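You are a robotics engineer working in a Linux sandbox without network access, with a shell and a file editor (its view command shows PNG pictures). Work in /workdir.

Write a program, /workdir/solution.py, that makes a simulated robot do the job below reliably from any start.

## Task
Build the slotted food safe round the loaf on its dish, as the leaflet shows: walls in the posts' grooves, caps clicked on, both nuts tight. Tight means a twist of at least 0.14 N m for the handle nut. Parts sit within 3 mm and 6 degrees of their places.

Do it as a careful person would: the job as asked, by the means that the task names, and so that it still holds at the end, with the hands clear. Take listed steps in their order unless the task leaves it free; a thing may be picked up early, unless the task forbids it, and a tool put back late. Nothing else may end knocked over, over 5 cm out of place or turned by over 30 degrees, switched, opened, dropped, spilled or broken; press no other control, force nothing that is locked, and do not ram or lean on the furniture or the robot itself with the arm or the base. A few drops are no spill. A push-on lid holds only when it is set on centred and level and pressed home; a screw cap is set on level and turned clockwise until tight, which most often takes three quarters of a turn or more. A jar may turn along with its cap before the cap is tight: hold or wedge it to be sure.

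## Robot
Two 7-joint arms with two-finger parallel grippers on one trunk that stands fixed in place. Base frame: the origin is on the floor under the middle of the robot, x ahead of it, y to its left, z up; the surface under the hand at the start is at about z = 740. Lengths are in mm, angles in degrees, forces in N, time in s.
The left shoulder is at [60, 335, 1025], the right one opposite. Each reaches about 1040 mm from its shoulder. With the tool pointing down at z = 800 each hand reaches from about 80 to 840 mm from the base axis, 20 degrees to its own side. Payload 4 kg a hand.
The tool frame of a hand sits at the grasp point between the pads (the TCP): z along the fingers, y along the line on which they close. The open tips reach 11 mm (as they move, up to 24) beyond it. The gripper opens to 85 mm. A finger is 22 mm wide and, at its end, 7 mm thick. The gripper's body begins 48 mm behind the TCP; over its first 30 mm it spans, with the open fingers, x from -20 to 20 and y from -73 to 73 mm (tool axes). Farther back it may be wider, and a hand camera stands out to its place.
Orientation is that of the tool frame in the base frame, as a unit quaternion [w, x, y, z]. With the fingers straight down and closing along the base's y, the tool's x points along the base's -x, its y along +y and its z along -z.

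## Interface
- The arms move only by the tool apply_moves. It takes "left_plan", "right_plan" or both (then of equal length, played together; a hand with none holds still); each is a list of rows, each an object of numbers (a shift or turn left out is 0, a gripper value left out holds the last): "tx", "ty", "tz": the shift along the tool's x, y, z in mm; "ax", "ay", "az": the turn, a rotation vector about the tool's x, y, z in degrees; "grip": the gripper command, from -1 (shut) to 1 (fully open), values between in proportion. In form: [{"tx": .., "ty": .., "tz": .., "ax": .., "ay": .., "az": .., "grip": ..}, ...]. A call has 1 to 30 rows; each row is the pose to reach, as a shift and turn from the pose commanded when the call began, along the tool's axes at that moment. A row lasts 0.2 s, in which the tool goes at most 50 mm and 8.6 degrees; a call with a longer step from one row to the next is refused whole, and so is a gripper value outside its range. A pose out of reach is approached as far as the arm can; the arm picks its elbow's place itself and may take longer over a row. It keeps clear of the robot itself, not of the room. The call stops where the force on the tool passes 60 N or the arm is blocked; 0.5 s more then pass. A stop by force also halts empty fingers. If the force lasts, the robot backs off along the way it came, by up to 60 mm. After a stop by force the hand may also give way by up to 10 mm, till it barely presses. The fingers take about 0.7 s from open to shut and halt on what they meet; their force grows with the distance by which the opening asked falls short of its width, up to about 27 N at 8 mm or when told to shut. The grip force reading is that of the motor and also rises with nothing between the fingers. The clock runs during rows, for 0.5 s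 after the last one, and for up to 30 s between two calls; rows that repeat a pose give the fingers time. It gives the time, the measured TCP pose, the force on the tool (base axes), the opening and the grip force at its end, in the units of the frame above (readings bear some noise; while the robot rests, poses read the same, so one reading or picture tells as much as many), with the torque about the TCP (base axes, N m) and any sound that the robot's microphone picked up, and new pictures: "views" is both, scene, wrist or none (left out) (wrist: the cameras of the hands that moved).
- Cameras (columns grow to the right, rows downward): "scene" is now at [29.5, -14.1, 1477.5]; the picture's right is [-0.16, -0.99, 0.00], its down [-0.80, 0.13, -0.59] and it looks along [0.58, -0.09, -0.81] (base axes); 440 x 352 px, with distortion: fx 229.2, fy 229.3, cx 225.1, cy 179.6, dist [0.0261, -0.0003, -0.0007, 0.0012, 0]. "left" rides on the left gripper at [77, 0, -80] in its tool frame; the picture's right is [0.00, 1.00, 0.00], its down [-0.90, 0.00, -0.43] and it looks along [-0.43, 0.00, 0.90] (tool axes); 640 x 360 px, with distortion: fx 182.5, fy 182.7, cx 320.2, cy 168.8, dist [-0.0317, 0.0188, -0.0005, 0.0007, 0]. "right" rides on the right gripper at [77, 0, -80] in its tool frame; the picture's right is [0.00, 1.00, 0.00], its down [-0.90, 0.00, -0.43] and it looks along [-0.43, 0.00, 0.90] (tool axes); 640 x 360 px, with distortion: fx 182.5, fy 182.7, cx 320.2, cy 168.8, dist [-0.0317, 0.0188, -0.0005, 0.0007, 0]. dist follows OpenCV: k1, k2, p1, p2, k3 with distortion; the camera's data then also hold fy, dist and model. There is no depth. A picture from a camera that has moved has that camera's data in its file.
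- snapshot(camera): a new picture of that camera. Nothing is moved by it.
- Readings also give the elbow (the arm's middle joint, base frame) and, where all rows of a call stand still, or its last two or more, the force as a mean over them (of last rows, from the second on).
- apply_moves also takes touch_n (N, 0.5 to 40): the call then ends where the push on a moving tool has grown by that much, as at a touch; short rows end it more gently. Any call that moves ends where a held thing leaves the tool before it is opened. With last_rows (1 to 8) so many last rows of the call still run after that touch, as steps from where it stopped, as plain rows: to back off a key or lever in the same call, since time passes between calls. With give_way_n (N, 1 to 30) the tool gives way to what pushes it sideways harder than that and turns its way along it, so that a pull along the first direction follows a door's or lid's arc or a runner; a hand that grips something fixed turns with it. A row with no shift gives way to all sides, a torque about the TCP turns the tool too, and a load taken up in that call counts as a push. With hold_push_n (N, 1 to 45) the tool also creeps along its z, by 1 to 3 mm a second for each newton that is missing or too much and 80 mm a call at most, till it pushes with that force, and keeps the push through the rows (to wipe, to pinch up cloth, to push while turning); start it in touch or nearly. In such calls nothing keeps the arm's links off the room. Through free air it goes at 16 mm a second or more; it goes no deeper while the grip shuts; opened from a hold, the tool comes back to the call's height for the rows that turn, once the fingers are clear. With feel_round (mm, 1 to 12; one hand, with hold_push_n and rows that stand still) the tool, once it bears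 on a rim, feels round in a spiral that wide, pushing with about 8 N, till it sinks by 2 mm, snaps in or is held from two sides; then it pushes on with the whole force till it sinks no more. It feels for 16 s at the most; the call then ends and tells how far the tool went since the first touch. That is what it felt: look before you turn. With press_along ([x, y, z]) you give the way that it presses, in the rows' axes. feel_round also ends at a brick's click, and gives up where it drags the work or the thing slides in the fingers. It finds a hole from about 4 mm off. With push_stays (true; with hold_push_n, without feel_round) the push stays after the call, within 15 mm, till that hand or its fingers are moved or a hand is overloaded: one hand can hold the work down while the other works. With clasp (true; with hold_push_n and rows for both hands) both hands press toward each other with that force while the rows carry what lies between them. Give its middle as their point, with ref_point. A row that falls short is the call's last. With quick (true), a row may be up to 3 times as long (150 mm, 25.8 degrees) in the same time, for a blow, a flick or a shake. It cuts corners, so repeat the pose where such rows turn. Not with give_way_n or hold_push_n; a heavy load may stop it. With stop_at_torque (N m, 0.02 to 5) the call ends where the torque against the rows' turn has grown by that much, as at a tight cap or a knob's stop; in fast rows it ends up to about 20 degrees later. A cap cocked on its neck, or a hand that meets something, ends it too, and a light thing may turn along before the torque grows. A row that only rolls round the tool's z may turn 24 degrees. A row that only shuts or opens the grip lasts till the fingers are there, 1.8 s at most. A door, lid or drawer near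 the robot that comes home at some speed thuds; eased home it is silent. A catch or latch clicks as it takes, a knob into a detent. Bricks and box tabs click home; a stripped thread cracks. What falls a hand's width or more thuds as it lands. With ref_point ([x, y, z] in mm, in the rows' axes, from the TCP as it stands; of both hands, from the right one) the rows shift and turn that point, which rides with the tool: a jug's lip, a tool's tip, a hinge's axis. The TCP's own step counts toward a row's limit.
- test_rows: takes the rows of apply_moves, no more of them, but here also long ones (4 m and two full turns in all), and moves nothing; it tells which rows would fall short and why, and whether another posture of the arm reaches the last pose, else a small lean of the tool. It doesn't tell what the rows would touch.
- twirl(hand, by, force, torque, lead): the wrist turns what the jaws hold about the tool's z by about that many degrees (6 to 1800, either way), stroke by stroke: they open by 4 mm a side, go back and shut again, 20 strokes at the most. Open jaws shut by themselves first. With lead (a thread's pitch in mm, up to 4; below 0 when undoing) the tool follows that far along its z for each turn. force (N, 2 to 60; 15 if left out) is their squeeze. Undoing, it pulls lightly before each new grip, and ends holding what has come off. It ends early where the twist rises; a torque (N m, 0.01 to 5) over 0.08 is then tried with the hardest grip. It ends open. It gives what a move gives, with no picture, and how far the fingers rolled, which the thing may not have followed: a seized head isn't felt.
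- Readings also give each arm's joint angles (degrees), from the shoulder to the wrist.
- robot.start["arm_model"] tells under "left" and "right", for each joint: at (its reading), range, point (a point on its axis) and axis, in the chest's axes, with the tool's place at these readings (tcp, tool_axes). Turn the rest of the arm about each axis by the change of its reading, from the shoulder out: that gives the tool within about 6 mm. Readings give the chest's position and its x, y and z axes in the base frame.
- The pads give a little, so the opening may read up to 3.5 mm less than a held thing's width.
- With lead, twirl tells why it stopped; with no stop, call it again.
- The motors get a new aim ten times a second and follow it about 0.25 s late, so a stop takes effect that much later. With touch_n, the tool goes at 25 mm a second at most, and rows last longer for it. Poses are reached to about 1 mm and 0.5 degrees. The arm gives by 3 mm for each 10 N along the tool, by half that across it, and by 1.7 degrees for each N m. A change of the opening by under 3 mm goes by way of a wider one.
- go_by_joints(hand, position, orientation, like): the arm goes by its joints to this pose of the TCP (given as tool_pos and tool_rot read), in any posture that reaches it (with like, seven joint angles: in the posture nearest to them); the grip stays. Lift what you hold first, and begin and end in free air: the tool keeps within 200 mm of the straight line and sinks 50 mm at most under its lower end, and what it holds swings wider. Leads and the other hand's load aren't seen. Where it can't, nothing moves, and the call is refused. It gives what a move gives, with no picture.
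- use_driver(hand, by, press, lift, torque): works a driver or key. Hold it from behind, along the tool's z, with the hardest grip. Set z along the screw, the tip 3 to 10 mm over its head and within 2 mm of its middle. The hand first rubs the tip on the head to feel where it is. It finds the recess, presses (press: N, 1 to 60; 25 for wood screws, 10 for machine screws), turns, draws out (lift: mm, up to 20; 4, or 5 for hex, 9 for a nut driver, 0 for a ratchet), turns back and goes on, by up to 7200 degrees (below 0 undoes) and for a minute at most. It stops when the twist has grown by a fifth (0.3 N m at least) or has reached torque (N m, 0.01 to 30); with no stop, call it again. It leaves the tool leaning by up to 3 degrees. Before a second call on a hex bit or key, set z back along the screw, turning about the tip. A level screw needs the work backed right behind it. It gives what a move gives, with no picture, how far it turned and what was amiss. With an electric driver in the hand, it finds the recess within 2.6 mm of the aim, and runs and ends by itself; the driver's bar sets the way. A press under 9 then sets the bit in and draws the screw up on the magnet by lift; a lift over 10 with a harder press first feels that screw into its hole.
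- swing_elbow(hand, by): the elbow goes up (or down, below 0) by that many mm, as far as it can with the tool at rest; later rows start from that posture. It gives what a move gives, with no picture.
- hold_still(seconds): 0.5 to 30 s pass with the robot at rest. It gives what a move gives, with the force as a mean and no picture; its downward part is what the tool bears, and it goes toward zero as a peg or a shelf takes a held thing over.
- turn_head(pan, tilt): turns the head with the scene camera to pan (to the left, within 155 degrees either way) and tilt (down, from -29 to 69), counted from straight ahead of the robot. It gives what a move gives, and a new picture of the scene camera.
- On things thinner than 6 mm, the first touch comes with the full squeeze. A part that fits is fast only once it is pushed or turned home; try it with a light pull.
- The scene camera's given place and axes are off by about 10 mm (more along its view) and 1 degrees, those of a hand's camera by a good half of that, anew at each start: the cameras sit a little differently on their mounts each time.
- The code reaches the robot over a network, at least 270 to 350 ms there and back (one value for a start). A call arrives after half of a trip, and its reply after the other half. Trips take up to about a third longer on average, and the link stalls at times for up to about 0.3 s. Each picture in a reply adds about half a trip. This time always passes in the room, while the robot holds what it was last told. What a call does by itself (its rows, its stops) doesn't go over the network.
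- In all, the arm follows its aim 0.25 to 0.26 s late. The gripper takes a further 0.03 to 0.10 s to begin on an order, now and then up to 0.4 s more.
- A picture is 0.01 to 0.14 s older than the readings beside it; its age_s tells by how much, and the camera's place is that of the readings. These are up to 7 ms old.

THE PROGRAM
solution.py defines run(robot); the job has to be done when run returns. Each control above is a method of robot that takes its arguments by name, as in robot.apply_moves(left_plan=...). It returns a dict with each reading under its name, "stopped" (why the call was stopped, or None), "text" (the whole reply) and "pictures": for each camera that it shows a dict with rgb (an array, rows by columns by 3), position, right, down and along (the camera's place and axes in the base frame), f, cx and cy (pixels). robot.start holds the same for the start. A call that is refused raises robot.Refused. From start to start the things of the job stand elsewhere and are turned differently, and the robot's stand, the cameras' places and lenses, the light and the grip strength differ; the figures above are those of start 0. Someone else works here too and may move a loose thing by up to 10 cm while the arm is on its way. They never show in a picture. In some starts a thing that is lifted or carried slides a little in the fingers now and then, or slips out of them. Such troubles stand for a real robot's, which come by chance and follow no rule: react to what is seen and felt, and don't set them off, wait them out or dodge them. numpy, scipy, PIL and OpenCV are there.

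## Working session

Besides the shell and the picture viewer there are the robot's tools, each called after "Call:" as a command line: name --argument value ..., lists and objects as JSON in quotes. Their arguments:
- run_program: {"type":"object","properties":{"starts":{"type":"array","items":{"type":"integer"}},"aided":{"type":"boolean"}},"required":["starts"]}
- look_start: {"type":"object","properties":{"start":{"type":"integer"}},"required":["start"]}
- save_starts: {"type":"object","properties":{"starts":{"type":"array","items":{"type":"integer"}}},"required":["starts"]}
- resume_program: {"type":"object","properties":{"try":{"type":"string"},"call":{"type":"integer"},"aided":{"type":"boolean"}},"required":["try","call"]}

Start 0 reads:
time_s: 0.0
left_tool_pos: [445.0, 114.6, 1049.4]
left_tool_rot: [0.0, 0.0, 1.0, -0.001]
left_force: [0.2, 0.6, 0.0]
left_wrist_torque: [0.03, 0.01, 0.04]
left_opening: 85.5
left_grasp_force: 0.0
left_joint angles: [1.3, 23.7, -42.1, 82.3, 15.8, 80.0, 136.4]
left_elbow: [223.4, 333.5, 1409.9]
right_tool_pos: [458.8, -291.3, 1019.4]
right_tool_rot: [0.0, 0.0, 1.0, 0.0]
right_force: [0.5, -0.2, -0.2]
right_wrist_torque: [-0.02, 0.03, 0.0]
right_opening: 85.5
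right_grasp_force: 0.0
right_joint angles: [-43.5, 39.7, -86.2, 93.4, 39.8, 84.9, 134.2]
right_elbow: [245.1, -521.4, 1353.7]
chest position: [-0.1, -0.2, 1024.7]
chest axes: [[1.0, 0.0004, 0.0], [-0.0004, 1.0, 0.0], [0.0, 0.0, 1.0]]
head pan, tilt: [-9.3, 54.2]
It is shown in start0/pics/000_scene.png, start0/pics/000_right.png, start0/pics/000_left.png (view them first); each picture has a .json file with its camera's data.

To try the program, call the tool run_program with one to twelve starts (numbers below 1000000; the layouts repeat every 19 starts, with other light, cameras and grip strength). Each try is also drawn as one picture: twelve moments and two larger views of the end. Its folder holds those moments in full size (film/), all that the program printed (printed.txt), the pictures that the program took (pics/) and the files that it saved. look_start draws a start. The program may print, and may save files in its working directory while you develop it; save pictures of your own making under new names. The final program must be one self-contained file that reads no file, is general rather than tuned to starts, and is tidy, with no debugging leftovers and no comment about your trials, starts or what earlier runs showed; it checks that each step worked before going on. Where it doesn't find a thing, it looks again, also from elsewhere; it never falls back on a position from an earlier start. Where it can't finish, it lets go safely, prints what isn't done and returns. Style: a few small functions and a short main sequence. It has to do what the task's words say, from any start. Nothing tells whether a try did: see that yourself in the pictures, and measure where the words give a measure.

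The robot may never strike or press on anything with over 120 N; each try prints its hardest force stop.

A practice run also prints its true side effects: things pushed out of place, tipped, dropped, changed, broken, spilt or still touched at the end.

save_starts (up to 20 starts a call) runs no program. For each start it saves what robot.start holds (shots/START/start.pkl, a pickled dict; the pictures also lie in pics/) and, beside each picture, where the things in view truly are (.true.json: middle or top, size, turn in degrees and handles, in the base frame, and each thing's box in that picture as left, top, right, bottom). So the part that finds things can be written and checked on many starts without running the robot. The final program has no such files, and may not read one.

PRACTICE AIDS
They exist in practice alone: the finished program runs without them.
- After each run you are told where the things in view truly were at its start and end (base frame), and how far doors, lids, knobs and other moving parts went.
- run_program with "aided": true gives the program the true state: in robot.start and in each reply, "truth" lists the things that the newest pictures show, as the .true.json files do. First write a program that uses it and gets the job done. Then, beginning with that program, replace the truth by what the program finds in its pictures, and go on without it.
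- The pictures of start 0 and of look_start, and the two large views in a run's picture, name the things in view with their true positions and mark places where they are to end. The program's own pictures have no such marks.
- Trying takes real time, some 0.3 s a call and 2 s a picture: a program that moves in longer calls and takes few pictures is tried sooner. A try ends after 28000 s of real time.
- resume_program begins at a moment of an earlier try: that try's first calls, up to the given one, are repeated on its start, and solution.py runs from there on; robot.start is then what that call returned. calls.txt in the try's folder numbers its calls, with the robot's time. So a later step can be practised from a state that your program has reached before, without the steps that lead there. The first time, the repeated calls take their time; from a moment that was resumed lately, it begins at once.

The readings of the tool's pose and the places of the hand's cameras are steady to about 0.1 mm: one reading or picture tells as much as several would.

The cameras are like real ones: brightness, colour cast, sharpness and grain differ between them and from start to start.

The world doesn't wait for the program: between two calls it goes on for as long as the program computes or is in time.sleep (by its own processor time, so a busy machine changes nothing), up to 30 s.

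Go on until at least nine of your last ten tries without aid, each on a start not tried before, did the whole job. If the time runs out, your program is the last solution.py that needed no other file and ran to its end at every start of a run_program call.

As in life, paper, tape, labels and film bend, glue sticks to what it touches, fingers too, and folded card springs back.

```bash
cd /workdir; ls -laR . | head -50; cat start0/pics/*.json; nproc; free -g; python3 -V
```

```text
.:
total 16
drwxr-xr-x  4 agent agent 4096 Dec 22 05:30 .
drwxr-xr-x 22 root  root  4096 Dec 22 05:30 ..
drwxr-xr-x  2 agent agent 4096 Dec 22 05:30 pics
drwxr-xr-x  3 agent agent 4096 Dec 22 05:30 start0

./pics:
total 8
drwxr-xr-x 2 agent agent 4096 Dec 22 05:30 .
drwxr-xr-x 4 agent agent 4096 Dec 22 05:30 ..

./start0:
total 12
drwxr-xr-x 3 agent agent 4096 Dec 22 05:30 .
drwxr-xr-x 4 agent agent 4096 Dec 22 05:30 ..
drwxr-xr-x 2 agent agent 4096 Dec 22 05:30 pics

./start0/pics:
total 872
drwxr-xr-x 2 agent agent   4096 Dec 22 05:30 .
drwxr-xr-x 3 agent agent   4096 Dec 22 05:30 ..
-rw-r--r-- 1 agent agent    273 Jan  1  1970 000_left.json
-rw-r--r-- 1 agent agent 314957 Jan  1  1970 000_left.png
-rw-r--r-- 1 agent agent    273 Jan  1  1970 000_right.json
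-rw-r--r-- 1 agent agent 324152 Jan  1  1970 000_right.png
-rw-r--r-- 1 agent agent    272 Jan  1  1970 000_scene.json
-rw-r--r-- 1 agent agent 227624 Jan  1  1970 000_scene.png
{"position": [367.8, 114.5, 1129.3], "right": [0.0001, 1.0, -0.0015], "down": [0.9028, 0.0005, 0.4301], "along": [0.4301, -0.0014, -0.9028], "f": 182.5, "cx": 320.2, "cy": 168.8, "fy": 182.7, "dist": [-0.0317, 0.0188, -0.0005, 0.0007, 0], "model": "radial", "age_s": 0.035}{"position": [381.8, -291.8, 1099.7], "right": [0.0001, 1.0, 0.0006], "down": [0.9025, -0.0004, 0.4309], "along": [0.4309, 0.0005, -0.9025], "f": 182.5, "cx": 320.2, "cy": 168.8, "fy": 182.7, "dist": [-0.0317, 0.0188, -0.0005, 0.0007, 0], "model": "radial", "age_s": 0.021}{"position": [29.5, -14.1, 1477.5], "right": [-0.1618, -0.9868, 0.0], "down": [-0.8, 0.1311, -0.5855], "along": [0.5778, -0.0947, -0.8107], "f": 229.2, "cx": 225.1, "cy": 179.6, "fy": 229.3, "dist": [0.0261, -0.0003, -0.0007, 0.0012, 0], "model": "radial", "age_s": 0.036}2
               total        used        free      shared  buff/cache   available
Mem:               3           0           3           0           0           3
Swap:              0           0           0
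Python 3.13.15
```

View /workdir/start0/pics/000_scene.png

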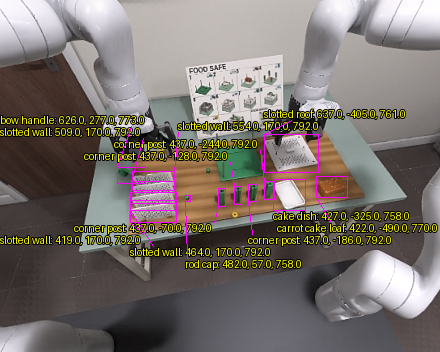

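View /workdir/start0/pics/000_right.png

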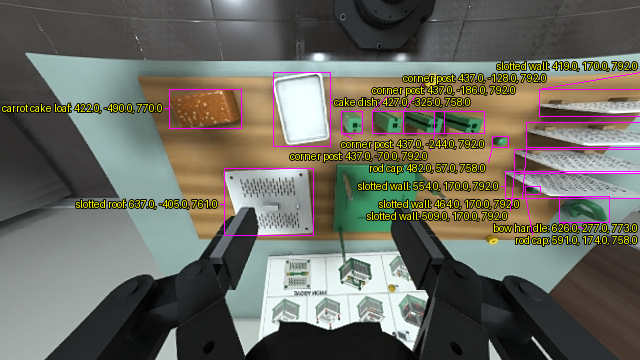

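View /workdir/start0/pics/000_left.png

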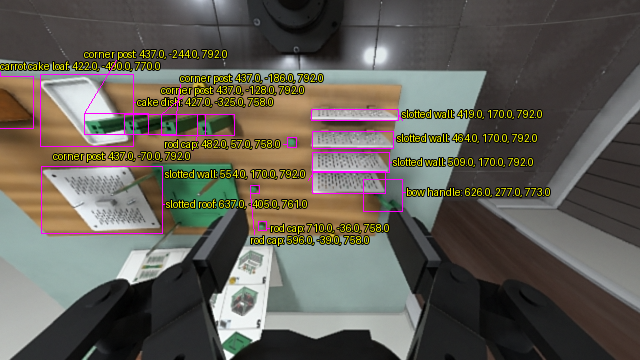

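Call:
save_starts --starts '[0,1,2,3,4,5,6,7,8,9,10,11,12,13,14,15,16,17,18]'

```text
shots/0: start.pkl, pics/000_scene.true.json, pics/000_right.true.json, pics/000_left.true.json
shots/1: start.pkl, pics/000_scene.true.json, pics/000_right.true.json, pics/000_left.true.json
shots/2: start.pkl, pics/000_scene.true.json, pics/000_right.true.json, pics/000_left.true.json
shots/3: start.pkl, pics/000_scene.true.json, pics/000_right.true.json, pics/000_left.true.json
shots/4: start.pkl, pics/000_scene.true.json, pics/000_right.true.json, pics/000_left.true.json
shots/5: start.pkl, pics/000_scene.true.json, pics/000_right.true.json, pics/000_left.true.json
shots/6: start.pkl, pics/000_scene.true.json, pics/000_right.true.json, pics/000_left.true.json
shots/7: start.pkl, pics/000_scene.true.json, pics/000_right.true.json, pics/000_left.true.json
shots/8: start.pkl, pics/000_scene.true.json, pics/000_right.true.json, pics/000_left.true.json
shots/9: start.pkl, pics/000_scene.true.json, pics/000_right.true.json, pics/000_left.true.json
shots/10: start.pkl, pics/000_scene.true.json, pics/000_right.true.json, pics/000_left.true.json
shots/11: start.pkl, pics/000_scene.true.json, pics/000_right.true.json, pics/000_left.true.json
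shots/12: start.pkl, pics/000_scene.true.json, pics/000_right.true.json, pics/000_left.true.json
shots/13: start.pkl, pics/000_scene.true.json, pics/000_right.true.json, pics/000_left.true.json
shots/14: start.pkl, pics/000_scene.true.json, pics/000_right.true.json, pics/000_left.true.json
shots/15: start.pkl, pics/000_scene.true.json, pics/000_right.true.json, pics/000_left.true.json
shots/16: start.pkl, pics/000_scene.true.json, pics/000_right.true.json, pics/000_left.true.json
shots/17: start.pkl, pics/000_scene.true.json, pics/000_right.true.json, pics/000_left.true.json
shots/18: start.pkl, pics/000_scene.true.json, pics/000_right.true.json, pics/000_left.true.json
```

Call:
look_start --start 1

```text
time_s: 0.0
left_tool_pos: [454.2, 298.6, 1074.2]
left_tool_rot: [0.001, 0.0, 1.0, 0.0]
left_force: [0.4, -0.3, 0.1]
left_wrist_torque: [-0.05, -0.05, 0.0]
left_opening: 85.3
left_grasp_force: 0.0
left_joint angles: [-42.7, 25.7, -71.7, 86.5, 24.4, 85.3, 150.7]
left_elbow: [179.1, 455.4, 1406.8]
right_tool_pos: [510.0, -187.1, 1050.1]
right_tool_rot: [0.0, 0.0, 1.0, 0.0]
right_force: [-0.1, 0.1, -0.7]
right_wrist_torque: [0.0, -0.01, 0.01]
right_opening: 85.1
right_grasp_force: 0.0
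right_joint angles: [-9.6, 29.2, -45.7, 75.9, 20.6, 83.2, 145.2]
right_elbow: [256.8, -372.0, 1393.1]
chest position: [-0.1, -0.0, 1024.6]
chest axes: [[1.0, 0.0, 0.0], [0.0, 1.0, 0.0], [0.0, 0.0, 1.0]]
head pan, tilt: [-7.7, 67.2]
pictures: runs/002_start1/pics/000_scene.png, runs/002_start1/pics/000_right.png, runs/002_start1/pics/000_left.png
```

```bash
cd /workdir; ls shots/0 shots/0/pics runs/*; cat shots/0/pics/*.true.json; python3 -c "
import pickle
d=pickle.load(open('shots/0/start.pkl','rb'))
for k,v in d.items():
    if k=='pictures':
        for c,p in v.items(): print(c,{a:(b if a!='rgb' else b.shape) for a,b in p.items()})
    else: print(k,repr(v))
"; pip list 2>/dev/null
```

```text
runs/002_start1:
pics

shots/0:
pics
start.pkl

shots/0/pics:
000_left.json
000_left.png
000_left.true.json
000_right.json
000_right.png
000_right.true.json
000_scene.json
000_scene.png
000_scene.true.json
{"time_s": 0.0, "things": [{"name": "cake dish", "centre": [427.0, -325.0, 758.0], "size": [116.0, 84.0, 16.0], "yaw": 8.0, "tilt": 0, "foot_top_z": [750.0, 766.0], "box": [40, 74, 133, 146]}, {"name": "carrot cake loaf", "centre": [422.0, -490.0, 770.0], "size": [96.0, 52.0, 40.0], "yaw": -82.0, "tilt": 0, "foot_top_z": [750.0, 790.0], "box": [-139, 76, 33, 128]}, {"name": "corner post", "centre": [437.0, -70.0, 792.0], "size": [20.0, 20.0, 85.0], "yaw": -90.0, "tilt": 0, "foot_top_z": [750.0, 835.0], "box": [197, 114, 234, 135]}, {"name": "corner post", "centre": [437.0, -128.0, 792.0], "size": [20.0, 20.0, 85.0], "yaw": -180.0, "tilt": 0, "foot_top_z": [750.0, 835.0], "box": [161, 114, 205, 135]}, {"name": "corner post", "centre": [437.0, -186.0, 792.0], "size": [20.0, 20.0, 85.0], "yaw": 90.0, "tilt": 0, "foot_top_z": [750.0, 835.0], "box": [124, 114, 176, 134]}, {"name":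 "corner post", "centre": [437.0, -244.0, 792.0], "size": [20.0, 20.0, 85.0], "yaw": 0.0, "tilt": 0, "foot_top_z": [750.0, 835.0], "box": [84, 113, 148, 134]}, {"name": "slotted wall", "centre": [419.0, 170.0, 792.0], "size": [137.0, 3.0, 84.0], "yaw": -90.0, "tilt": 3, "foot_top_z": [750.0, 834.0], "box": [311, 109, 398, 120]}, {"name": "slotted wall", "centre": [464.0, 170.0, 792.0], "size": [137.0, 3.0, 84.0], "yaw": -90.0, "tilt": 3, "foot_top_z": [750.0, 834.0], "box": [312, 131, 393, 148]}, {"name": "slotted wall", "centre": [509.0, 170.0, 792.0], "size": [137.0, 3.0, 84.0], "yaw": -90.0, "tilt": 3, "foot_top_z": [750.0, 834.0], "box": [312, 152, 389, 172]}, {"name": "slotted wall", "centre": [554.0, 170.0, 792.0], "size": [137.0, 3.0, 84.0], "yaw": -90.0, "tilt": 3, "foot_top_z": [750.0, 834.0], "box": [312, 171, 385, 193]}, {"name": "slotted roof", "centre": [637.0, -405.0, 761.0], "size": [180.0, 180.0, 22.0], "yaw": -87.0, "tilt": 0, "foot_top_z": [750.0, 772.0], "box": [41, 166, 162, 233]}, {"name": "bow handle", "centre": [626.0, 277.0, 773.0], "size": [146.0, 20.0, 52.0], "yaw": 49.0, "tilt": 6, "foot_top_z": [740.0, 807.0], "box": [363, 179, 402, 211]}, {"name": "rod cap", "centre": [596.0, -39.0, 758.0], "size": [17.0, 17.0, 16.0], "yaw": 55.0, "tilt": 0, "foot_top_z": [750.0, 766.0], "box": [250, 185, 259, 193]}, {"name": "rod cap", "centre": [482.0, 57.0, 758.0], "size": [17.0, 17.0, 16.0], "yaw": 16.0, "tilt": 0, "foot_top_z": [750.0, 766.0], "box": [287, 137, 296, 147]}, {"name": "rod cap", "centre": [591.0, 174.0, 758.0], "size": [17.0, 17.0, 16.0], "yaw": 60.0, "tilt": 0, "foot_top_z": [750.0, 766.0]}, {"name": "rod cap", "centre": [710.0, -36.0, 758.0], "size": [17.0, 17.0, 16.0], "yaw": 142.0, "tilt": 0, "foot_top_z": [750.0, 766.0], "box": [258, 221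, 266, 230]}]}{"time_s": 0.0, "things": [{"name": "cake dish", "centre": [427.0, -325.0, 758.0], "size": [116.0, 84.0, 16.0], "yaw": 8.0, "tilt": 0, "foot_top_z": [750.0, 766.0], "box": [273, 72, 330, 146]}, {"name": "carrot cake loaf", "centre": [422.0, -490.0, 770.0], "size": [96.0, 52.0, 40.0], "yaw": -82.0, "tilt": 0, "foot_top_z": [750.0, 790.0], "box": [169, 89, 241, 128]}, {"name": "corner post", "centre": [437.0, -70.0, 792.0], "size": [20.0, 20.0, 85.0], "yaw": -90.0, "tilt": 0, "foot_top_z": [750.0, 835.0], "box": [434, 111, 484, 133]}, {"name": "corner post", "centre": [437.0, -128.0, 792.0], "size": [20.0, 20.0, 85.0], "yaw": -180.0, "tilt": 0, "foot_top_z": [750.0, 835.0], "box": [403, 111, 444, 133]}, {"name": "corner post", "centre": [437.0, -186.0, 792.0], "size": [20.0, 20.0, 85.0], "yaw": 90.0, "tilt": 0, "foot_top_z": [750.0, 835.0], "box": [372, 111, 403, 133]}, {"name": "corner post", "centre": [437.0, -244.0, 792.0], "size": [20.0, 20.0, 85.0], "yaw": 0.0, "tilt": 0, "foot_top_z": [750.0, 835.0], "box": [341, 111, 362, 133]}, {"name": "slotted wall", "centre": [419.0, 170.0, 792.0], "size": [137.0, 3.0, 84.0], "yaw": -90.0, "tilt": 3, "foot_top_z": [750.0, 834.0], "box": [539, 89, 780, 116]}, {"name": "slotted wall", "centre": [464.0, 170.0, 792.0], "size": [137.0, 3.0, 84.0], "yaw": -90.0, "tilt": 3, "foot_top_z": [750.0, 834.0], "box": [526, 122, 722, 147]}, {"name": "slotted wall", "centre": [509.0, 170.0, 792.0], "size": [137.0, 3.0, 84.0], "yaw": -90.0, "tilt": 3, "foot_top_z": [750.0, 834.0], "box": [514, 149, 679, 173]}, {"name": "slotted wall", "centre": [554.0, 170.0, 792.0], "size": [137.0, 3.0, 84.0], "yaw": -90.0, "tilt": 3, "foot_top_z": [750.0, 834.0], "box": [505, 171, 647, 198]}, {"name": "slotted roof", "centre": [637.0, -405.0, 761.0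], "size": [180.0, 180.0, 22.0], "yaw": -87.0, "tilt": 0, "foot_top_z": [750.0, 772.0], "box": [224, 168, 313, 235]}, {"name": "bow handle", "centre": [626.0, 277.0, 773.0], "size": [146.0, 20.0, 52.0], "yaw": 49.0, "tilt": 6, "foot_top_z": [740.0, 807.0], "box": [559, 196, 609, 222]}, {"name": "rod cap", "centre": [596.0, -39.0, 758.0], "size": [17.0, 17.0, 16.0], "yaw": 55.0, "tilt": 0, "foot_top_z": [750.0, 766.0]}, {"name": "rod cap", "centre": [482.0, 57.0, 758.0], "size": [17.0, 17.0, 16.0], "yaw": 16.0, "tilt": 0, "foot_top_z": [750.0, 766.0], "box": [492, 136, 508, 147]}, {"name": "rod cap", "centre": [591.0, 174.0, 758.0], "size": [17.0, 17.0, 16.0], "yaw": 60.0, "tilt": 0, "foot_top_z": [750.0, 766.0], "box": [525, 186, 540, 194]}, {"name": "rod cap", "centre": [710.0, -36.0, 758.0], "size": [17.0, 17.0, 16.0], "yaw": 142.0, "tilt": 0, "foot_top_z": [750.0, 766.0]}]}{"time_s": 0.0, "things": [{"name": "cake dish", "centre": [427.0, -325.0, 758.0], "size": [116.0, 84.0, 16.0], "yaw": 8.0, "tilt": 0, "foot_top_z": [750.0, 766.0], "box": [273, 179, 305, 210]}, {"name": "carrot cake loaf", "centre": [422.0, -490.0, 770.0], "size": [96.0, 52.0, 40.0], "yaw": -82.0, "tilt": 0, "foot_top_z": [750.0, 790.0], "box": [316, 176, 347, 197]}, {"name": "corner post", "centre": [437.0, -70.0, 792.0], "size": [20.0, 20.0, 85.0], "yaw": -90.0, "tilt": 0, "foot_top_z": [750.0, 835.0], "box": [218, 188, 225, 206]}, {"name": "corner post", "centre": [437.0, -128.0, 792.0], "size": [20.0, 20.0, 85.0], "yaw": -180.0, "tilt": 0, "foot_top_z": [750.0, 835.0], "box": [234, 186, 241, 204]}, {"name": "corner post", "centre": [437.0, -186.0, 792.0], "size": [20.0, 20.0, 85.0], "yaw": 90.0, "tilt": 0, "foot_top_z": [750.0, 835.0], "box": [248, 184, 257, 201]}, {"name": "corner post", "centre":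 [437.0, -244.0, 792.0], "size": [20.0, 20.0, 85.0], "yaw": 0.0, "tilt": 0, "foot_top_z": [750.0, 835.0], "box": [264, 181, 274, 199]}, {"name": "slotted wall", "centre": [419.0, 170.0, 792.0], "size": [137.0, 3.0, 84.0], "yaw": -90.0, "tilt": 3, "foot_top_z": [750.0, 834.0], "box": [130, 203, 176, 222]}, {"name": "slotted wall", "centre": [464.0, 170.0, 792.0], "size": [137.0, 3.0, 84.0], "yaw": -90.0, "tilt": 3, "foot_top_z": [750.0, 834.0], "box": [130, 192, 176, 210]}, {"name": "slotted wall", "centre": [509.0, 170.0, 792.0], "size": [137.0, 3.0, 84.0], "yaw": -90.0, "tilt": 3, "foot_top_z": [750.0, 834.0], "box": [131, 181, 175, 200]}, {"name": "slotted wall", "centre": [554.0, 170.0, 792.0], "size": [137.0, 3.0, 84.0], "yaw": -90.0, "tilt": 3, "foot_top_z": [750.0, 834.0], "box": [132, 171, 174, 190]}, {"name": "slotted roof", "centre": [637.0, -405.0, 761.0], "size": [180.0, 180.0, 22.0], "yaw": -87.0, "tilt": 0, "foot_top_z": [750.0, 772.0], "box": [264, 134, 318, 172]}, {"name": "bow handle", "centre": [626.0, 277.0, 773.0], "size": [146.0, 20.0, 52.0], "yaw": 49.0, "tilt": 6, "foot_top_z": [740.0, 807.0], "box": [117, 167, 145, 183]}, {"name": "rod cap", "centre": [596.0, -39.0, 758.0], "size": [17.0, 17.0, 16.0], "yaw": 55.0, "tilt": 0, "foot_top_z": [750.0, 766.0]}, {"name": "rod cap", "centre": [482.0, 57.0, 758.0], "size": [17.0, 17.0, 16.0], "yaw": 16.0, "tilt": 0, "foot_top_z": [750.0, 766.0], "box": [185, 195, 190, 201]}, {"name": "rod cap", "centre": [591.0, 174.0, 758.0], "size": [17.0, 17.0, 16.0], "yaw": 60.0, "tilt": 0, "foot_top_z": [750.0, 766.0]}, {"name": "rod cap", "centre": [710.0, -36.0, 758.0], "size": [17.0, 17.0, 16.0], "yaw": 142.0, "tilt": 0, "foot_top_z": [750.0, 766.0]}]}stopped None
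text 'time_s: 0.0\nleft_tool_pos: [445.0, 114.6, 1049.4]\nleft_tool_rot: [0.0, 0.0, 1.0, -0.001]\nleft_force: [0.2, 0.6, 0.0]\nleft_wrist_torque: [0.03, 0.01, 0.04]\nleft_opening: 85.5\nleft_grasp_force: 0.0\nleft_joint angles: [1.3, 23.7, -42.1, 82.3, 15.8, 80.0, 136.4]\nleft_elbow: [223.4, 333.5, 1409.9]\nright_tool_pos: [458.8, -291.3, 1019.4]\nright_tool_rot: [0.0, 0.0, 1.0, 0.0]\nright_force: [0.5, -0.2, -0.2]\nright_wrist_torque: [-0.02, 0.03, 0.0]\nright_opening: 85.5\nright_grasp_force: 0.0\nright_joint angles: [-43.5, 39.7, -86.2, 93.4, 39.8, 84.9, 134.2]\nright_elbow: [245.1, -521.4, 1353.7]\nchest position: [-0.1, -0.2, 1024.7]\nchest axes: [[1.0, 0.0004, 0.0], [-0.0004, 1.0, 0.0], [0.0, 0.0, 1.0]]\nhead pan, tilt: [-9.3, 54.2]'
time_s 0.0
left_tool_pos [445.0, 114.6, 1049.4]
left_tool_rot [0.0, 0.0, 1.0, -0.001]
left_force [0.2, 0.6, 0.0]
left_wrist_torque [0.03, 0.01, 0.04]
left_opening 85.5
left_grasp_force 0.0
left_joint angles [1.3, 23.7, -42.1, 82.3, 15.8, 80.0, 136.4]
left_elbow [223.4, 333.5, 1409.9]
right_tool_pos [458.8, -291.3, 1019.4]
right_tool_rot [0.0, 0.0, 1.0, 0.0]
right_force [0.5, -0.2, -0.2]
right_wrist_torque [-0.02, 0.03, 0.0]
right_opening 85.5
right_grasp_force 0.0
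right_joint angles [-43.5, 39.7, -86.2, 93.4, 39.8, 84.9, 134.2]
right_elbow [245.1, -521.4, 1353.7]
chest position [-0.1, -0.2, 1024.7]
chest axes [[1.0, 0.0004, 0.0], [-0.0004, 1.0, 0.0], [0.0, 0.0, 1.0]]
head pan, tilt [-9.3, 54.2]
scene {'position': array([  29.5,  -14.1, 1477.5]), 'right': array([-0.1618, -0.9868,  0.    ]), 'down': array([-0.8   ,  0.1311, -0.5855]), 'along': array([ 0.5778, -0.0947, -0.8107]), 'f': 229.2, 'cx': 225.1, 'cy': 179.6, 'fy': 229.3, 'dist': array([ 0.0261, -0.0003, -0.0007,  0.0012,  0.    ]), 'model': 'radial', 'age_s': 0.036, 'rgb': (352, 440, 3)}
right {'position': array([ 381.8, -291.8, 1099.7]), 'right': array([1.e-04, 1.e+00, 6.e-04]), 'down': array([ 9.025e-01, -4.000e-04,  4.309e-01]), 'along': array([ 4.309e-01,  5.000e-04, -9.025e-01]), 'f': 182.5, 'cx': 320.2, 'cy': 168.8, 'fy': 182.7, 'dist': array([-0.0317,  0.0188, -0.0005,  0.0007,  0.    ]), 'model': 'radial', 'age_s': 0.021, 'rgb': (360, 640, 3)}
left {'position': array([ 367.8,  114.5, 1129.3]), 'right': array([ 1.0e-04,  1.0e+00, -1.5e-03]), 'down': array([9.028e-01, 5.000e-04, 4.301e-01]), 'along': array([ 0.4301, -0.0014, -0.9028]), 'f': 182.5, 'cx': 320.2, 'cy': 168.8, 'fy': 182.7, 'dist': array([-0.0317,  0.0188, -0.0005,  0.0007,  0.    ]), 'model': 'radial', 'age_s': 0.035, 'rgb': (360, 640, 3)}
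arm_model {'left': {'at': [1.28, 23.72, -42.05, 82.31, 15.82, 79.96, 136.38], 'range': [[-175.0, 175.0], [-126.0, 126.0], [-175.0, 175.0], [2.0, 145.0], [-175.0, 175.0], [-117.0, 117.0], [-175.0, 175.0]], 'point': [[60.0, 330.0, -128.4], [60.1, 335.4, 0.0], [144.9, 339.9, 192.6], [225.4, 333.3, 386.9], [370.0, 187.0, 352.5], [445.3, 114.8, 334.1], [445.2, 114.5, 166.7]], 'axis': [[0.0, 0.0, -1.0], [0.0223, 0.9998, 0.0], [0.4021, -0.009, 0.9155], [0.6296, 0.7287, -0.2694], [0.7126, -0.6798, -0.1734], [0.6902, 0.7236, -0.001], [0.0, -0.0013, -1.0]], 'slides': [False, False, False, False, False, False, False], 'tcp': [445.2, 114.3, 24.6], 'tool_axes': [[-1.0, 0.0004, 0.0], [0.0004, 1.0, -0.0013], [0.0, -0.0013, -1.0]]}, 'right': {'at': [-43.52, 39.71, -86.23, 93.41, 39.8, 84.92, 134.22], 'range': [[-175.0, 175.0], [-126.0, 126.0], [-175.0, 175.0], [2.0, 145.0], [-175.0, 175.0], [-117.0, 117.0], [-175.0, 175.0]], 'point': [[60.0, -330.0, -128.4], [56.3, -333.9, 0.0], [149.4, -431.1, 161.8], [243.6, -520.0, 327.8], [385.2, -367.6, 313.5], [458.7, -291.8, 304.2], [458.7, -291.6, 136.8]], 'axis': [[0.0, 0.0, 1.0], [0.6887, 0.7251, 0.0], [-0.4632, 0.44, -0.7693], [-0.5113, 0.5764, 0.6375], [-0.695, -0.7136, 0.0878], [-0.7164, 0.6977, -0.0002], [-0.0007, -0.0004, 1.0]], 'slides': [False, False, False, False, False, False, False], 'tcp': [458.8, -291.6, -5.3], 'tool_axes': [[-1.0, 0.0003, -0.0007], [0.0003, 1.0, 0.0004], [0.0007, 0.0004, -1.0]]}}
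```

View /workdir/runs/002_start1/pics/000_scene.png

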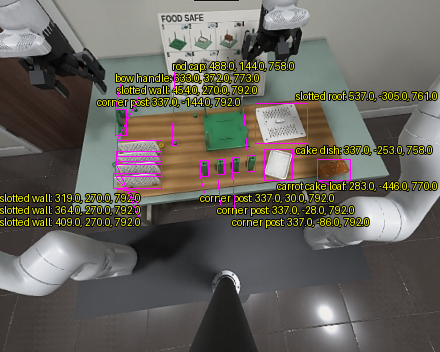

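```bash
cd /workdir; mkdir -p v; cat > up.py <<'E'
import sys,cv2
# up.py src dst scale [x0 y0 x1 y1] [flip]
a=sys.argv
im=cv2.imread(a[1]); s=float(a[3])
if len(a)>=8:
    x0,y0,x1,y1=map(int,a[4:8]); im=im[y0:y1,x0:x1]
im=cv2.resize(im,None,fx=s,fy=s,interpolation=cv2.INTER_CUBIC)
if a[-1]=='flip': im=im[::-1,::-1]
cv2.imwrite(a[2],im)
E
python3 up.py shots/0/pics/000_scene.png v/a.png 4 70 40 400 240
python3 up.py shots/0/pics/000_right.png v/b.png 2.5 flip
python3 - <<'E'
import json,pickle
for s in range(19):
    seen={}
    for c in ('scene','left','right'):
        for t in json.load(open(f'shots/{s}/pics/000_{c}.true.json'))['things']:
            seen[(t['name'],tuple(t['centre']))]=t
    d=pickle.load(open(f'shots/{s}/start.pkl','rb'))
    print('==',s,d['left_tool_pos'],d['right_tool_pos'],d['head pan, tilt'],d['chest position'])
    print('; '.join(f"{k[0].split()[-1]} {[int(x) for x in k[1]]} {int(t['yaw'])}" for k,t in seen.items()))
E
```

```text
== 0 [445.0, 114.6, 1049.4] [458.8, -291.3, 1019.4] [-9.3, 54.2] [-0.1, -0.2, 1024.7]
dish [427, -325, 758] 8; loaf [422, -490, 770] -82; post [437, -70, 792] -90; post [437, -128, 792] -180; post [437, -186, 792] 90; post [437, -244, 792] 0; wall [419, 170, 792] -90; wall [464, 170, 792] -90; wall [509, 170, 792] -90; wall [554, 170, 792] -90; roof [637, -405, 761] -87; handle [626, 277, 773] 49; cap [596, -39, 758] 55; cap [482, 57, 758] 16; cap [591, 174, 758] 60; cap [710, -36, 758] 142
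== 1 [454.2, 298.6, 1074.2] [510.0, -187.1, 1050.1] [-7.7, 67.2] [-0.1, -0.0, 1024.6]
dish [337, -253, 758] 154; loaf [283, -446, 770] -83; post [337, 30, 792] -90; post [337, -28, 792] -180; post [337, -86, 792] 90; post [337, -144, 792] 0; wall [319, 270, 792] -90; wall [364, 270, 792] -90; wall [409, 270, 792] -90; wall [454, 270, 792] -90; roof [537, -305, 761] -87; handle [633, 372, 773] -178; cap [488, 144, 758] 169; cap [617, 53, 758] 158; cap [692, 319, 748] 68; cap [421, 387, 748] 170
== 2 [557.7, 393.6, 994.6] [444.6, -117.5, 1054.9] [-8.5, 62.8] [0.1, 0.1, 1024.7]
dish [407, -234, 758] -105; loaf [374, -435, 770] -122; post [387, 30, 792] -90; post [387, -28, 792] -180; post [387, -86, 792] 90; post [387, -144, 792] 0; wall [369, 270, 792] -90; wall [414, 270, 792] -90; wall [459, 270, 792] -90; wall [504, 270, 792] -90; roof [598, -415, 761] -161; handle [549, 166, 776] 174; cap [730, 280, 748] -87; cap [714, 355, 748] -95; cap [739, 199, 748] -65; cap [435, 27, 758] -179
== 3 [487.7, 239.4, 1028.3] [516.4, -169.6, 993.2] [-5.6, 56.4] [-0.0, 0.2, 1024.8]
dish [315, -296, 758] -173; loaf [377, -519, 768] -170; post [337, 30, 792] -90; post [337, -28, 792] -180; post [337, -86, 792] 90; post [337, -144, 792] 0; wall [319, 270, 792] -90; wall [364, 270, 792] -90; wall [409, 270, 792] -90; wall [454, 270, 792] -90; roof [537, -305, 761] -87; handle [499, 366, 773] -85; cap [632, 180, 758] 2; cap [561, 245, 758] 5; cap [414, 46, 758] 152; cap [349, 96, 758] -135
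== 4 [445.1, 312.5, 1062.3] [432.5, -156.0, 1073.2] [3.9, 60.4] [-0.1, 0.2, 1024.9]
dish [288, -183, 758] -175; loaf [266, -334, 770] -10; post [287, 80, 792] -90; post [287, 22, 792] -180; post [287, -36, 792] 90; post [287, -94, 792] 0; wall [269, 320, 792] -90; wall [314, 320, 792] -90; wall [359, 320, 792] -90; wall [404, 320, 792] -90; roof [487, -255, 761] -87; handle [596, 452, 772] 28; cap [486, 162, 758] 115; cap [440, 304, 758] -49; cap [442, 151, 758] 20; cap [345, 13, 758] -127
== 5 [440.0, 133.0, 1042.5] [467.6, -277.4, 1090.5] [-20.0, 61.2] [-0.1, -0.1, 1024.7]
dish [354, -451, 758] 90; loaf [327, -599, 770] 33; post [337, -70, 792] -90; post [337, -128, 792] -180; post [337, -186, 792] 90; post [337, -244, 792] 0; wall [319, 170, 792] -90; wall [364, 170, 792] -90; wall [409, 170, 792] -90; wall [454, 170, 792] -90; roof [537, -405, 761] -87; handle [558, 171, 776] -99; cap [542, -12, 758] -62; cap [447, -19, 758] 104; cap [695, 169, 748] -107; cap [514, 254, 758] -1
== 6 [465.4, 280.6, 1028.3] [447.9, -104.0, 1043.9] [-2.2, 64.9] [-0.0, -0.0, 1024.8]
dish [397, -270, 758] -86; loaf [480, -486, 770] 47; post [387, 30, 792] -90; post [387, -28, 792] 180; post [387, -86, 792] 90; post [387, -144, 792] 0; wall [369, 270, 792] -90; wall [414, 270, 792] -90; wall [459, 270, 792] -90; wall [504, 270, 792] -90; roof [587, -305, 761] -87; handle [542, 69, 776] -9; cap [721, 374, 748] 81; cap [721, 198, 748] 130; cap [477, 402, 748] 154; cap [358, 73, 758] -35
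== 7 [493.0, 229.0, 1054.0] [446.4, -110.2, 1040.1] [-11.1, 66.1] [0.0, 0.1, 1024.7]
dish [271, -331, 758] 47; loaf [305, -475, 770] 36; post [287, 30, 792] -90; post [287, -28, 792] 180; post [287, -86, 792] 90; post [287, -144, 792] 0; wall [269, 270, 792] -90; wall [314, 270, 792] -90; wall [359, 270, 792] -90; wall [404, 270, 792] -90; roof [487, -305, 761] -87; handle [564, 348, 776] -53; cap [468, 261, 758] 179; cap [426, 354, 758] 13; cap [397, 177, 758] 81; cap [435, 226, 758] -174
== 8 [447.2, 309.2, 1056.9] [452.0, -83.6, 1073.2] [-2.4, 55.6] [0.0, -0.1, 1024.8]
dish [397, -250, 758] -11; loaf [409, -454, 770] -154; post [387, 80, 792] -90; post [387, 22, 792] 180; post [387, -36, 792] 90; post [387, -94, 792] 0; wall [369, 320, 792] -90; wall [414, 320, 792] -90; wall [459, 320, 792] -90; wall [504, 320, 792] -90; roof [587, -255, 761] -87; handle [588, 307, 776] 71; cap [566, 201, 758] -40; cap [719, 394, 748] -146; cap [650, 97, 758] 34; cap [764, 222, 748] -62
== 9 [472.5, 412.4, 1088.6] [535.6, -89.8, 991.1] [-7.2, 66.1] [0.0, 0.1, 1024.8]
dish [295, -225, 758] -164; loaf [305, -486, 770] 168; post [287, 30, 792] -90; post [287, -28, 792] 180; post [287, -86, 792] 90; post [287, -144, 792] 0; wall [269, 270, 792] -90; wall [314, 270, 792] -90; wall [359, 270, 792] -90; wall [404, 270, 792] -90; roof [490, -354, 761] 107; handle [484, 52, 776] 175; cap [521, 341, 758] 71; cap [442, 267, 758] -153; cap [304, 79, 758] 44; cap [649, 276, 748] 106
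== 10 [460.3, 288.8, 1100.1] [441.3, -129.6, 1051.7] [-4.5, 66.7] [-0.1, 0.1, 1024.8]
dish [317, -230, 758] -14; loaf [349, -479, 770] -68; post [337, 30, 792] -90; post [337, -28, 792] -180; post [337, -86, 792] 90; post [337, -144, 792] 0; wall [319, 270, 792] -90; wall [364, 270, 792] -90; wall [409, 270, 792] -90; wall [454, 270, 792] -90; roof [535, -314, 761] 23; handle [537, 348, 776] -56; cap [509, 238, 758] 6; cap [404, 382, 748] -136; cap [683, 192, 748] 96; cap [713, 296, 748] -26
== 11 [517.9, 164.2, 1035.7] [502.8, -206.1, 1031.2] [-16.0, 60.8] [-0.0, -0.1, 1024.8]
dish [306, -282, 758] -83; loaf [314, -521, 768] 106; post [337, 30, 792] -90; post [337, -28, 792] -180; post [337, -86, 792] 90; post [337, -144, 792] 0; wall [319, 270, 792] -90; wall [364, 270, 792] -90; wall [409, 270, 792] -90; wall [454, 270, 792] -90; roof [483, -418, 761] 107; handle [575, 205, 776] -85; cap [695, 266, 748] 102; cap [490, 150, 758] 101; cap [525, 168, 758] 11; cap [591, 308, 758] 134
== 12 [427.6, 168.9, 1093.5] [501.5, -209.4, 1013.0] [-10.4, 57.2] [0.0, 0.2, 1024.7]
dish [372, -286, 758] -13; loaf [333, -428, 770] -85; post [387, -20, 792] -90; post [387, -78, 792] -180; post [387, -136, 792] 90; post [387, -194, 792] 0; wall [369, 220, 792] -90; wall [414, 220, 792] -90; wall [459, 220, 792] -90; wall [504, 220, 792] -90; roof [580, -396, 761] 2; handle [609, 309, 776] 16; cap [542, 105, 758] -133; cap [622, 43, 758] -90; cap [388, 64, 758] 77; cap [592, 243, 758] -62
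== 13 [473.2, 267.3, 1081.9] [450.0, -95.3, 1047.1] [-8.5, 58.0] [-0.1, -0.2, 1024.6]
dish [335, -258, 758] 65; loaf [316, -447, 770] 85; post [337, 30, 792] -90; post [337, -28, 792] 180; post [337, -86, 792] 90; post [337, -144, 792] 0; wall [319, 270, 792] -90; wall [364, 270, 792] -90; wall [409, 270, 792] -90; wall [454, 270, 792] -90; roof [532, -323, 761] -66; handle [511, 256, 776] 88; cap [624, 83, 758] -107; cap [396, 8, 758] 52; cap [662, 362, 748] 5; cap [552, 212, 758] -120
== 14 [467.6, 276.3, 1015.6] [514.9, -173.9, 1034.7] [-11.5, 60.6] [-0.2, -0.0, 1024.8]
dish [347, -270, 758] -86; loaf [360, -487, 770] 83; post [337, 30, 792] -90; post [337, -28, 792] 180; post [337, -86, 792] 90; post [337, -144, 792] 0; wall [319, 270, 792] -90; wall [364, 270, 792] -90; wall [409, 270, 792] -90; wall [454, 270, 792] -90; roof [537, -305, 761] -87; handle [531, 293, 776] 113; cap [705, 208, 748] -31; cap [617, 387, 748] 107; cap [341, 103, 758] -107; cap [378, 120, 758] -27
== 15 [469.4, 273.8, 1036.6] [517.5, -165.7, 1033.1] [-7.7, 57.5] [-0.1, 0.1, 1024.9]
dish [321, -243, 758] -135; loaf [356, -515, 769] 89; post [337, 30, 792] -90; post [337, -28, 792] -180; post [337, -86, 792] 90; post [337, -144, 792] 0; wall [319, 270, 792] -90; wall [364, 270, 792] -90; wall [409, 270, 792] -90; wall [454, 270, 792] -90; roof [525, -404, 761] 4; handle [384, 3, 776] -82; cap [424, 139, 758] 123; cap [280, 200, 758] 109; cap [527, 170, 758] -158; cap [647, 354, 758] 179
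== 16 [414.3, 199.5, 1083.3] [518.8, -162.0, 1013.5] [-5.6, 58.7] [0.0, 0.1, 1024.8]
dish [347, -270, 758] -86; loaf [316, -371, 770] 2; post [337, 30, 792] -90; post [337, -28, 792] -180; post [337, -86, 792] 90; post [337, -144, 792] 0; wall [319, 270, 792] -90; wall [364, 270, 792] -90; wall [409, 270, 792] -90; wall [454, 270, 792] -90; roof [533, -422, 761] 51; handle [510, 346, 776] 61; cap [706, 287, 748] 26; cap [493, 233, 758] -114; cap [308, 67, 758] 28; cap [636, -184, 758] -3
== 17 [463.9, 283.6, 1071.7] [425.7, -174.3, 1098.5] [-5.7, 59.1] [-0.2, -0.1, 1024.6]
dish [329, -189, 758] -50; loaf [371, -417, 770] 84; post [337, 80, 792] -90; post [337, 22, 792] -180; post [337, -36, 792] 90; post [337, -94, 792] 0; wall [319, 320, 792] -90; wall [364, 320, 792] -90; wall [409, 320, 792] -90; wall [454, 320, 792] -90; roof [537, -255, 761] -87; handle [390, 57, 776] 90; cap [442, 223, 758] 16; cap [520, 104, 758] -49; cap [643, 442, 748] -82; cap [583, 333, 758] 176
== 18 [445.9, 112.5, 1097.0] [468.1, -276.1, 1051.6] [-15.7, 60.3] [-0.0, 0.0, 1024.8]
dish [297, -290, 758] -70; loaf [245, -439, 770] -99; post [287, -20, 792] -90; post [287, -78, 792] -180; post [287, -136, 792] 90; post [287, -194, 792] 0; wall [269, 220, 792] -90; wall [314, 220, 792] -90; wall [359, 220, 792] -90; wall [404, 220, 792] -90; roof [487, -355, 761] -87; handle [493, 150, 776] -65; cap [561, 49, 758] -80; cap [472, -4, 758] -42; cap [299, 70, 758] -136; cap [257, 97, 758] -103
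```

View /workdir/v/a.png

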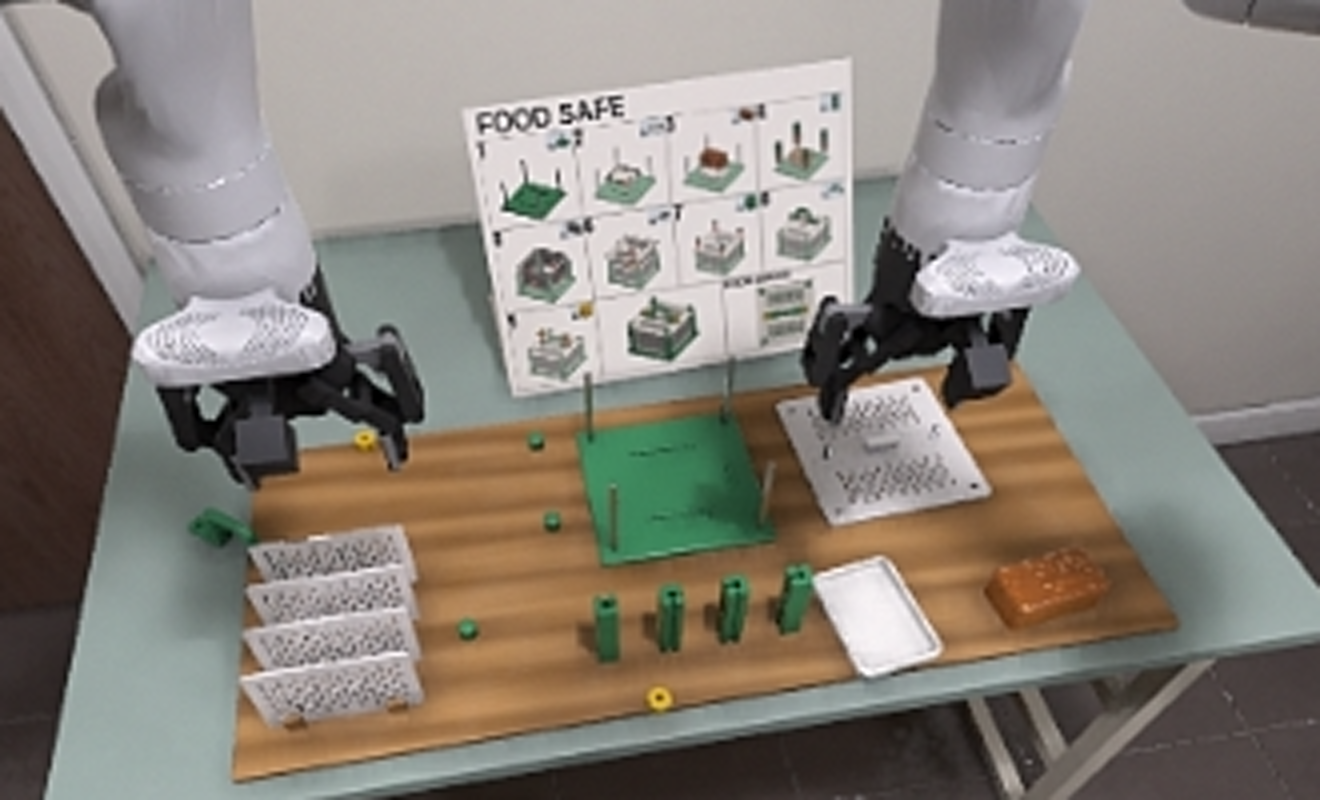

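View /workdir/v/b.png

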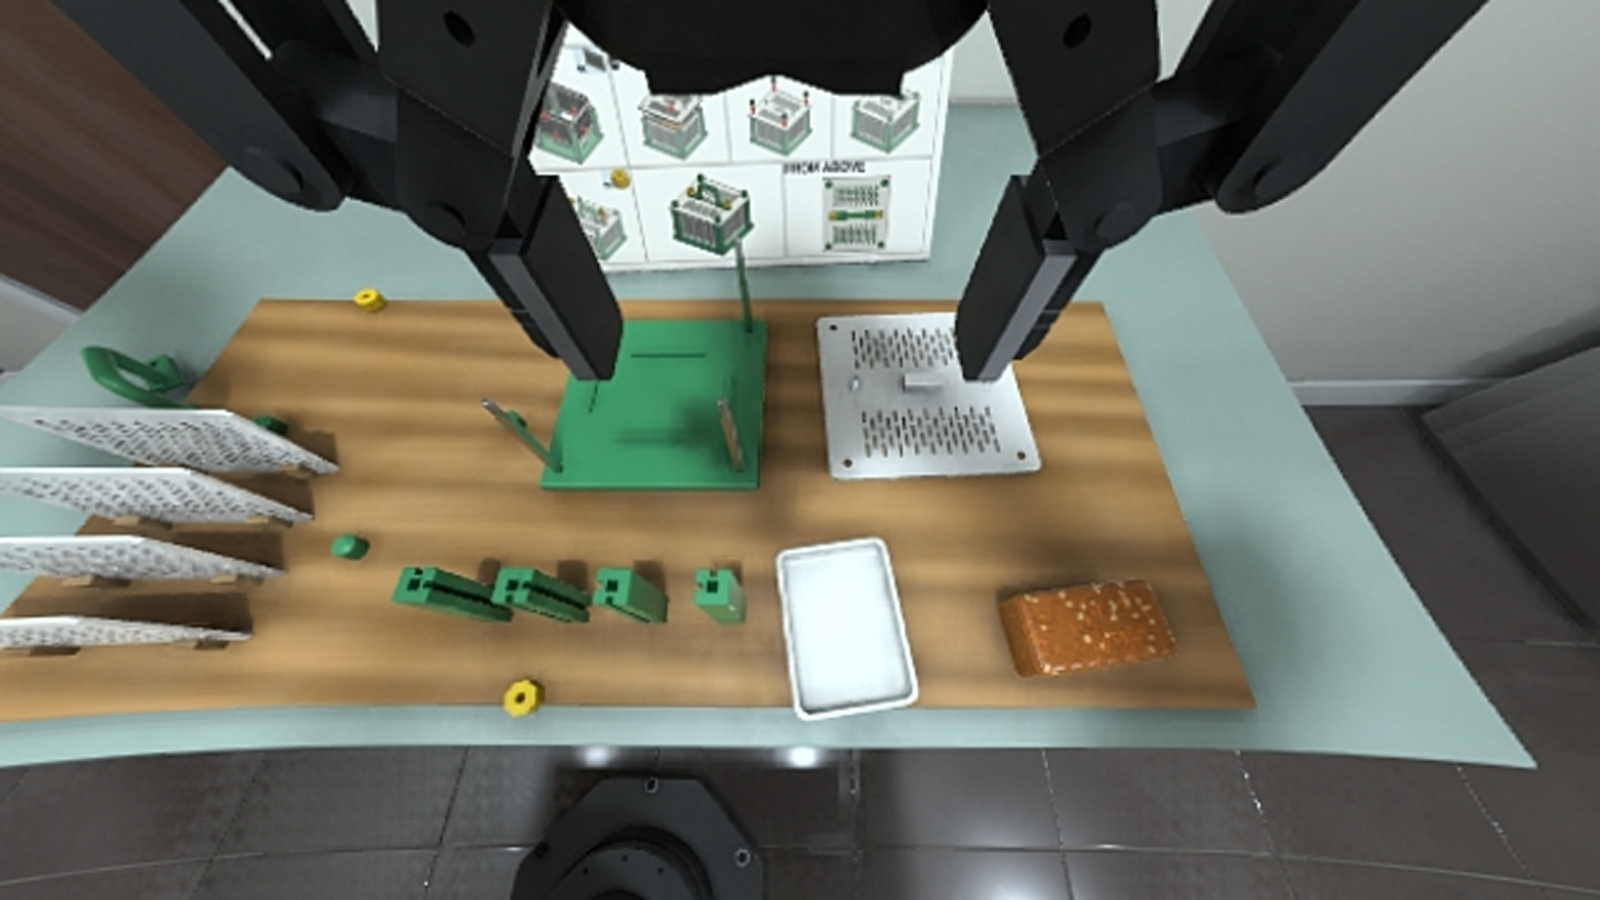

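```bash
cd /workdir; mkdir -p dev; cat > dev/x0.py <<'E'
import numpy as np, cv2, pickle, json
from scipy.spatial.transform import Rotation as Rot
np.set_printoptions(precision=2, suppress=True, linewidth=160)
def q2R(q): return Rot.from_quat([q[1],q[2],q[3],q[0]]).as_matrix()
def R2q(R):
    q=Rot.from_matrix(R).as_quat(); return [float(q[3]),float(q[0]),float(q[1]),float(q[2])]
def Rz(a): return Rot.from_euler('z',a,degrees=True).as_matrix()
def Ry(a): return Rot.from_euler('y',a,degrees=True).as_matrix()
def Rx(a): return Rot.from_euler('x',a,degrees=True).as_matrix()
D0=np.diag([-1.,1,-1])
def down(yaw=0,pitch=0): return Rz(yaw)@Ry(-pitch)@D0
class X:
    def __init__(s,robot):
        s.r=robot; s.s=robot.start; s.log=[]
    def pose(s,h): return np.array(s.s[h+'_tool_pos']),q2R(s.s[h+'_tool_rot'])
    def go(s,h,p,R=None,grip=None,step=40,ang=8,**kw):
        while True:
            p0,R0=s.pose(h)
            if R is None: R=R0
            d=R0.T@(np.array(p,float)-p0); w=Rot.from_matrix(R0.T@R).as_rotvec(degrees=True)
            n=int(max(1,np.ceil(np.linalg.norm(d)/step),np.ceil(np.linalg.norm(w)/ang)))
            rows=[]
            for i in range(1,min(n,30)+1):
                f=i/n
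                row=dict(zip(('tx','ty','tz','ax','ay','az'),map(float,np.r_[d*f,w*f])))
                if grip is not None: row['grip']=grip
                rows.append(row)
            s.s=s.r.apply_moves(**{h+'_plan':rows},**kw)
            if s.s['stopped']: print('STOP',s.s['stopped']); return s.s
            if n<=30: return s.s
    def snap(s,h,name):
        r=s.r.snapshot(camera=h)
        pic=r['pictures'][h]
        cv2.imwrite(name+'.png',pic['rgb'][...,::-1])
        pickle.dump((pic,{k:v for k,v in s.s.items() if k!='pictures'},r.get('truth')),open(name+'.pkl','wb'))
        print(name,s.pose(h)[0] if h!='scene' else '',s.s.get(h+'_joint angles'))
        return r
E
cat > dev/e1.py <<'E'
def run(robot):
    x=X(robot)
    print(robot.start.keys())
    print(robot.start.get('truth'))
    x.go('left',[400,330,1080],down(0))
    x.go('right',[520,-150,1050],down(0,30)); print(x.s['text'])
    r=x.snap('right','leaf0'); print(r.keys(), r['text'])
    x.go('right',[560,-130,1060],down(0,60)); x.snap('right','leaf1')
    x.go('right',[640,-130,1040],down(0,45)); x.snap('right','leaf2')
    x.go('right',[480,-100,1000],down(0,0)); 
    x.go('right',[480,-100,950],down(0,0)); x.snap('right','base0')
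    x.go('right',[500,-305,850],down(0,0)); x.snap('right','roof0')
    x.go('right',[320,-331,950],down(0,0)); x.go('right',[320,-331,820],down(0,0)); x.snap('right','dish0')
    x.go('right',[340,-475,850],down(0,0)); x.snap('right','loaf0')
    x.go('right',[340,-115,920],down(0,0)); x.go('right',[340,-115,870],down(0,0)); x.snap('right','post0')
    x.go('right',[340,-300,1050],down(0,0))
    x.go('left',[350,270,900],down(0)); x.snap('left','wall0')
    x.go('left',[300,270,900],down(0,20)); x.snap('left','wall1')
    x.go('left',[590,348,950],down(0)); x.go('left',[590,348,840],down(0)); x.snap('left','handle0')
    x.go('left',[520,250,900],down(0)); x.snap('left','cap0')
E
cat dev/x0.py dev/e1.py > solution.py
```

```text
(no output)
```

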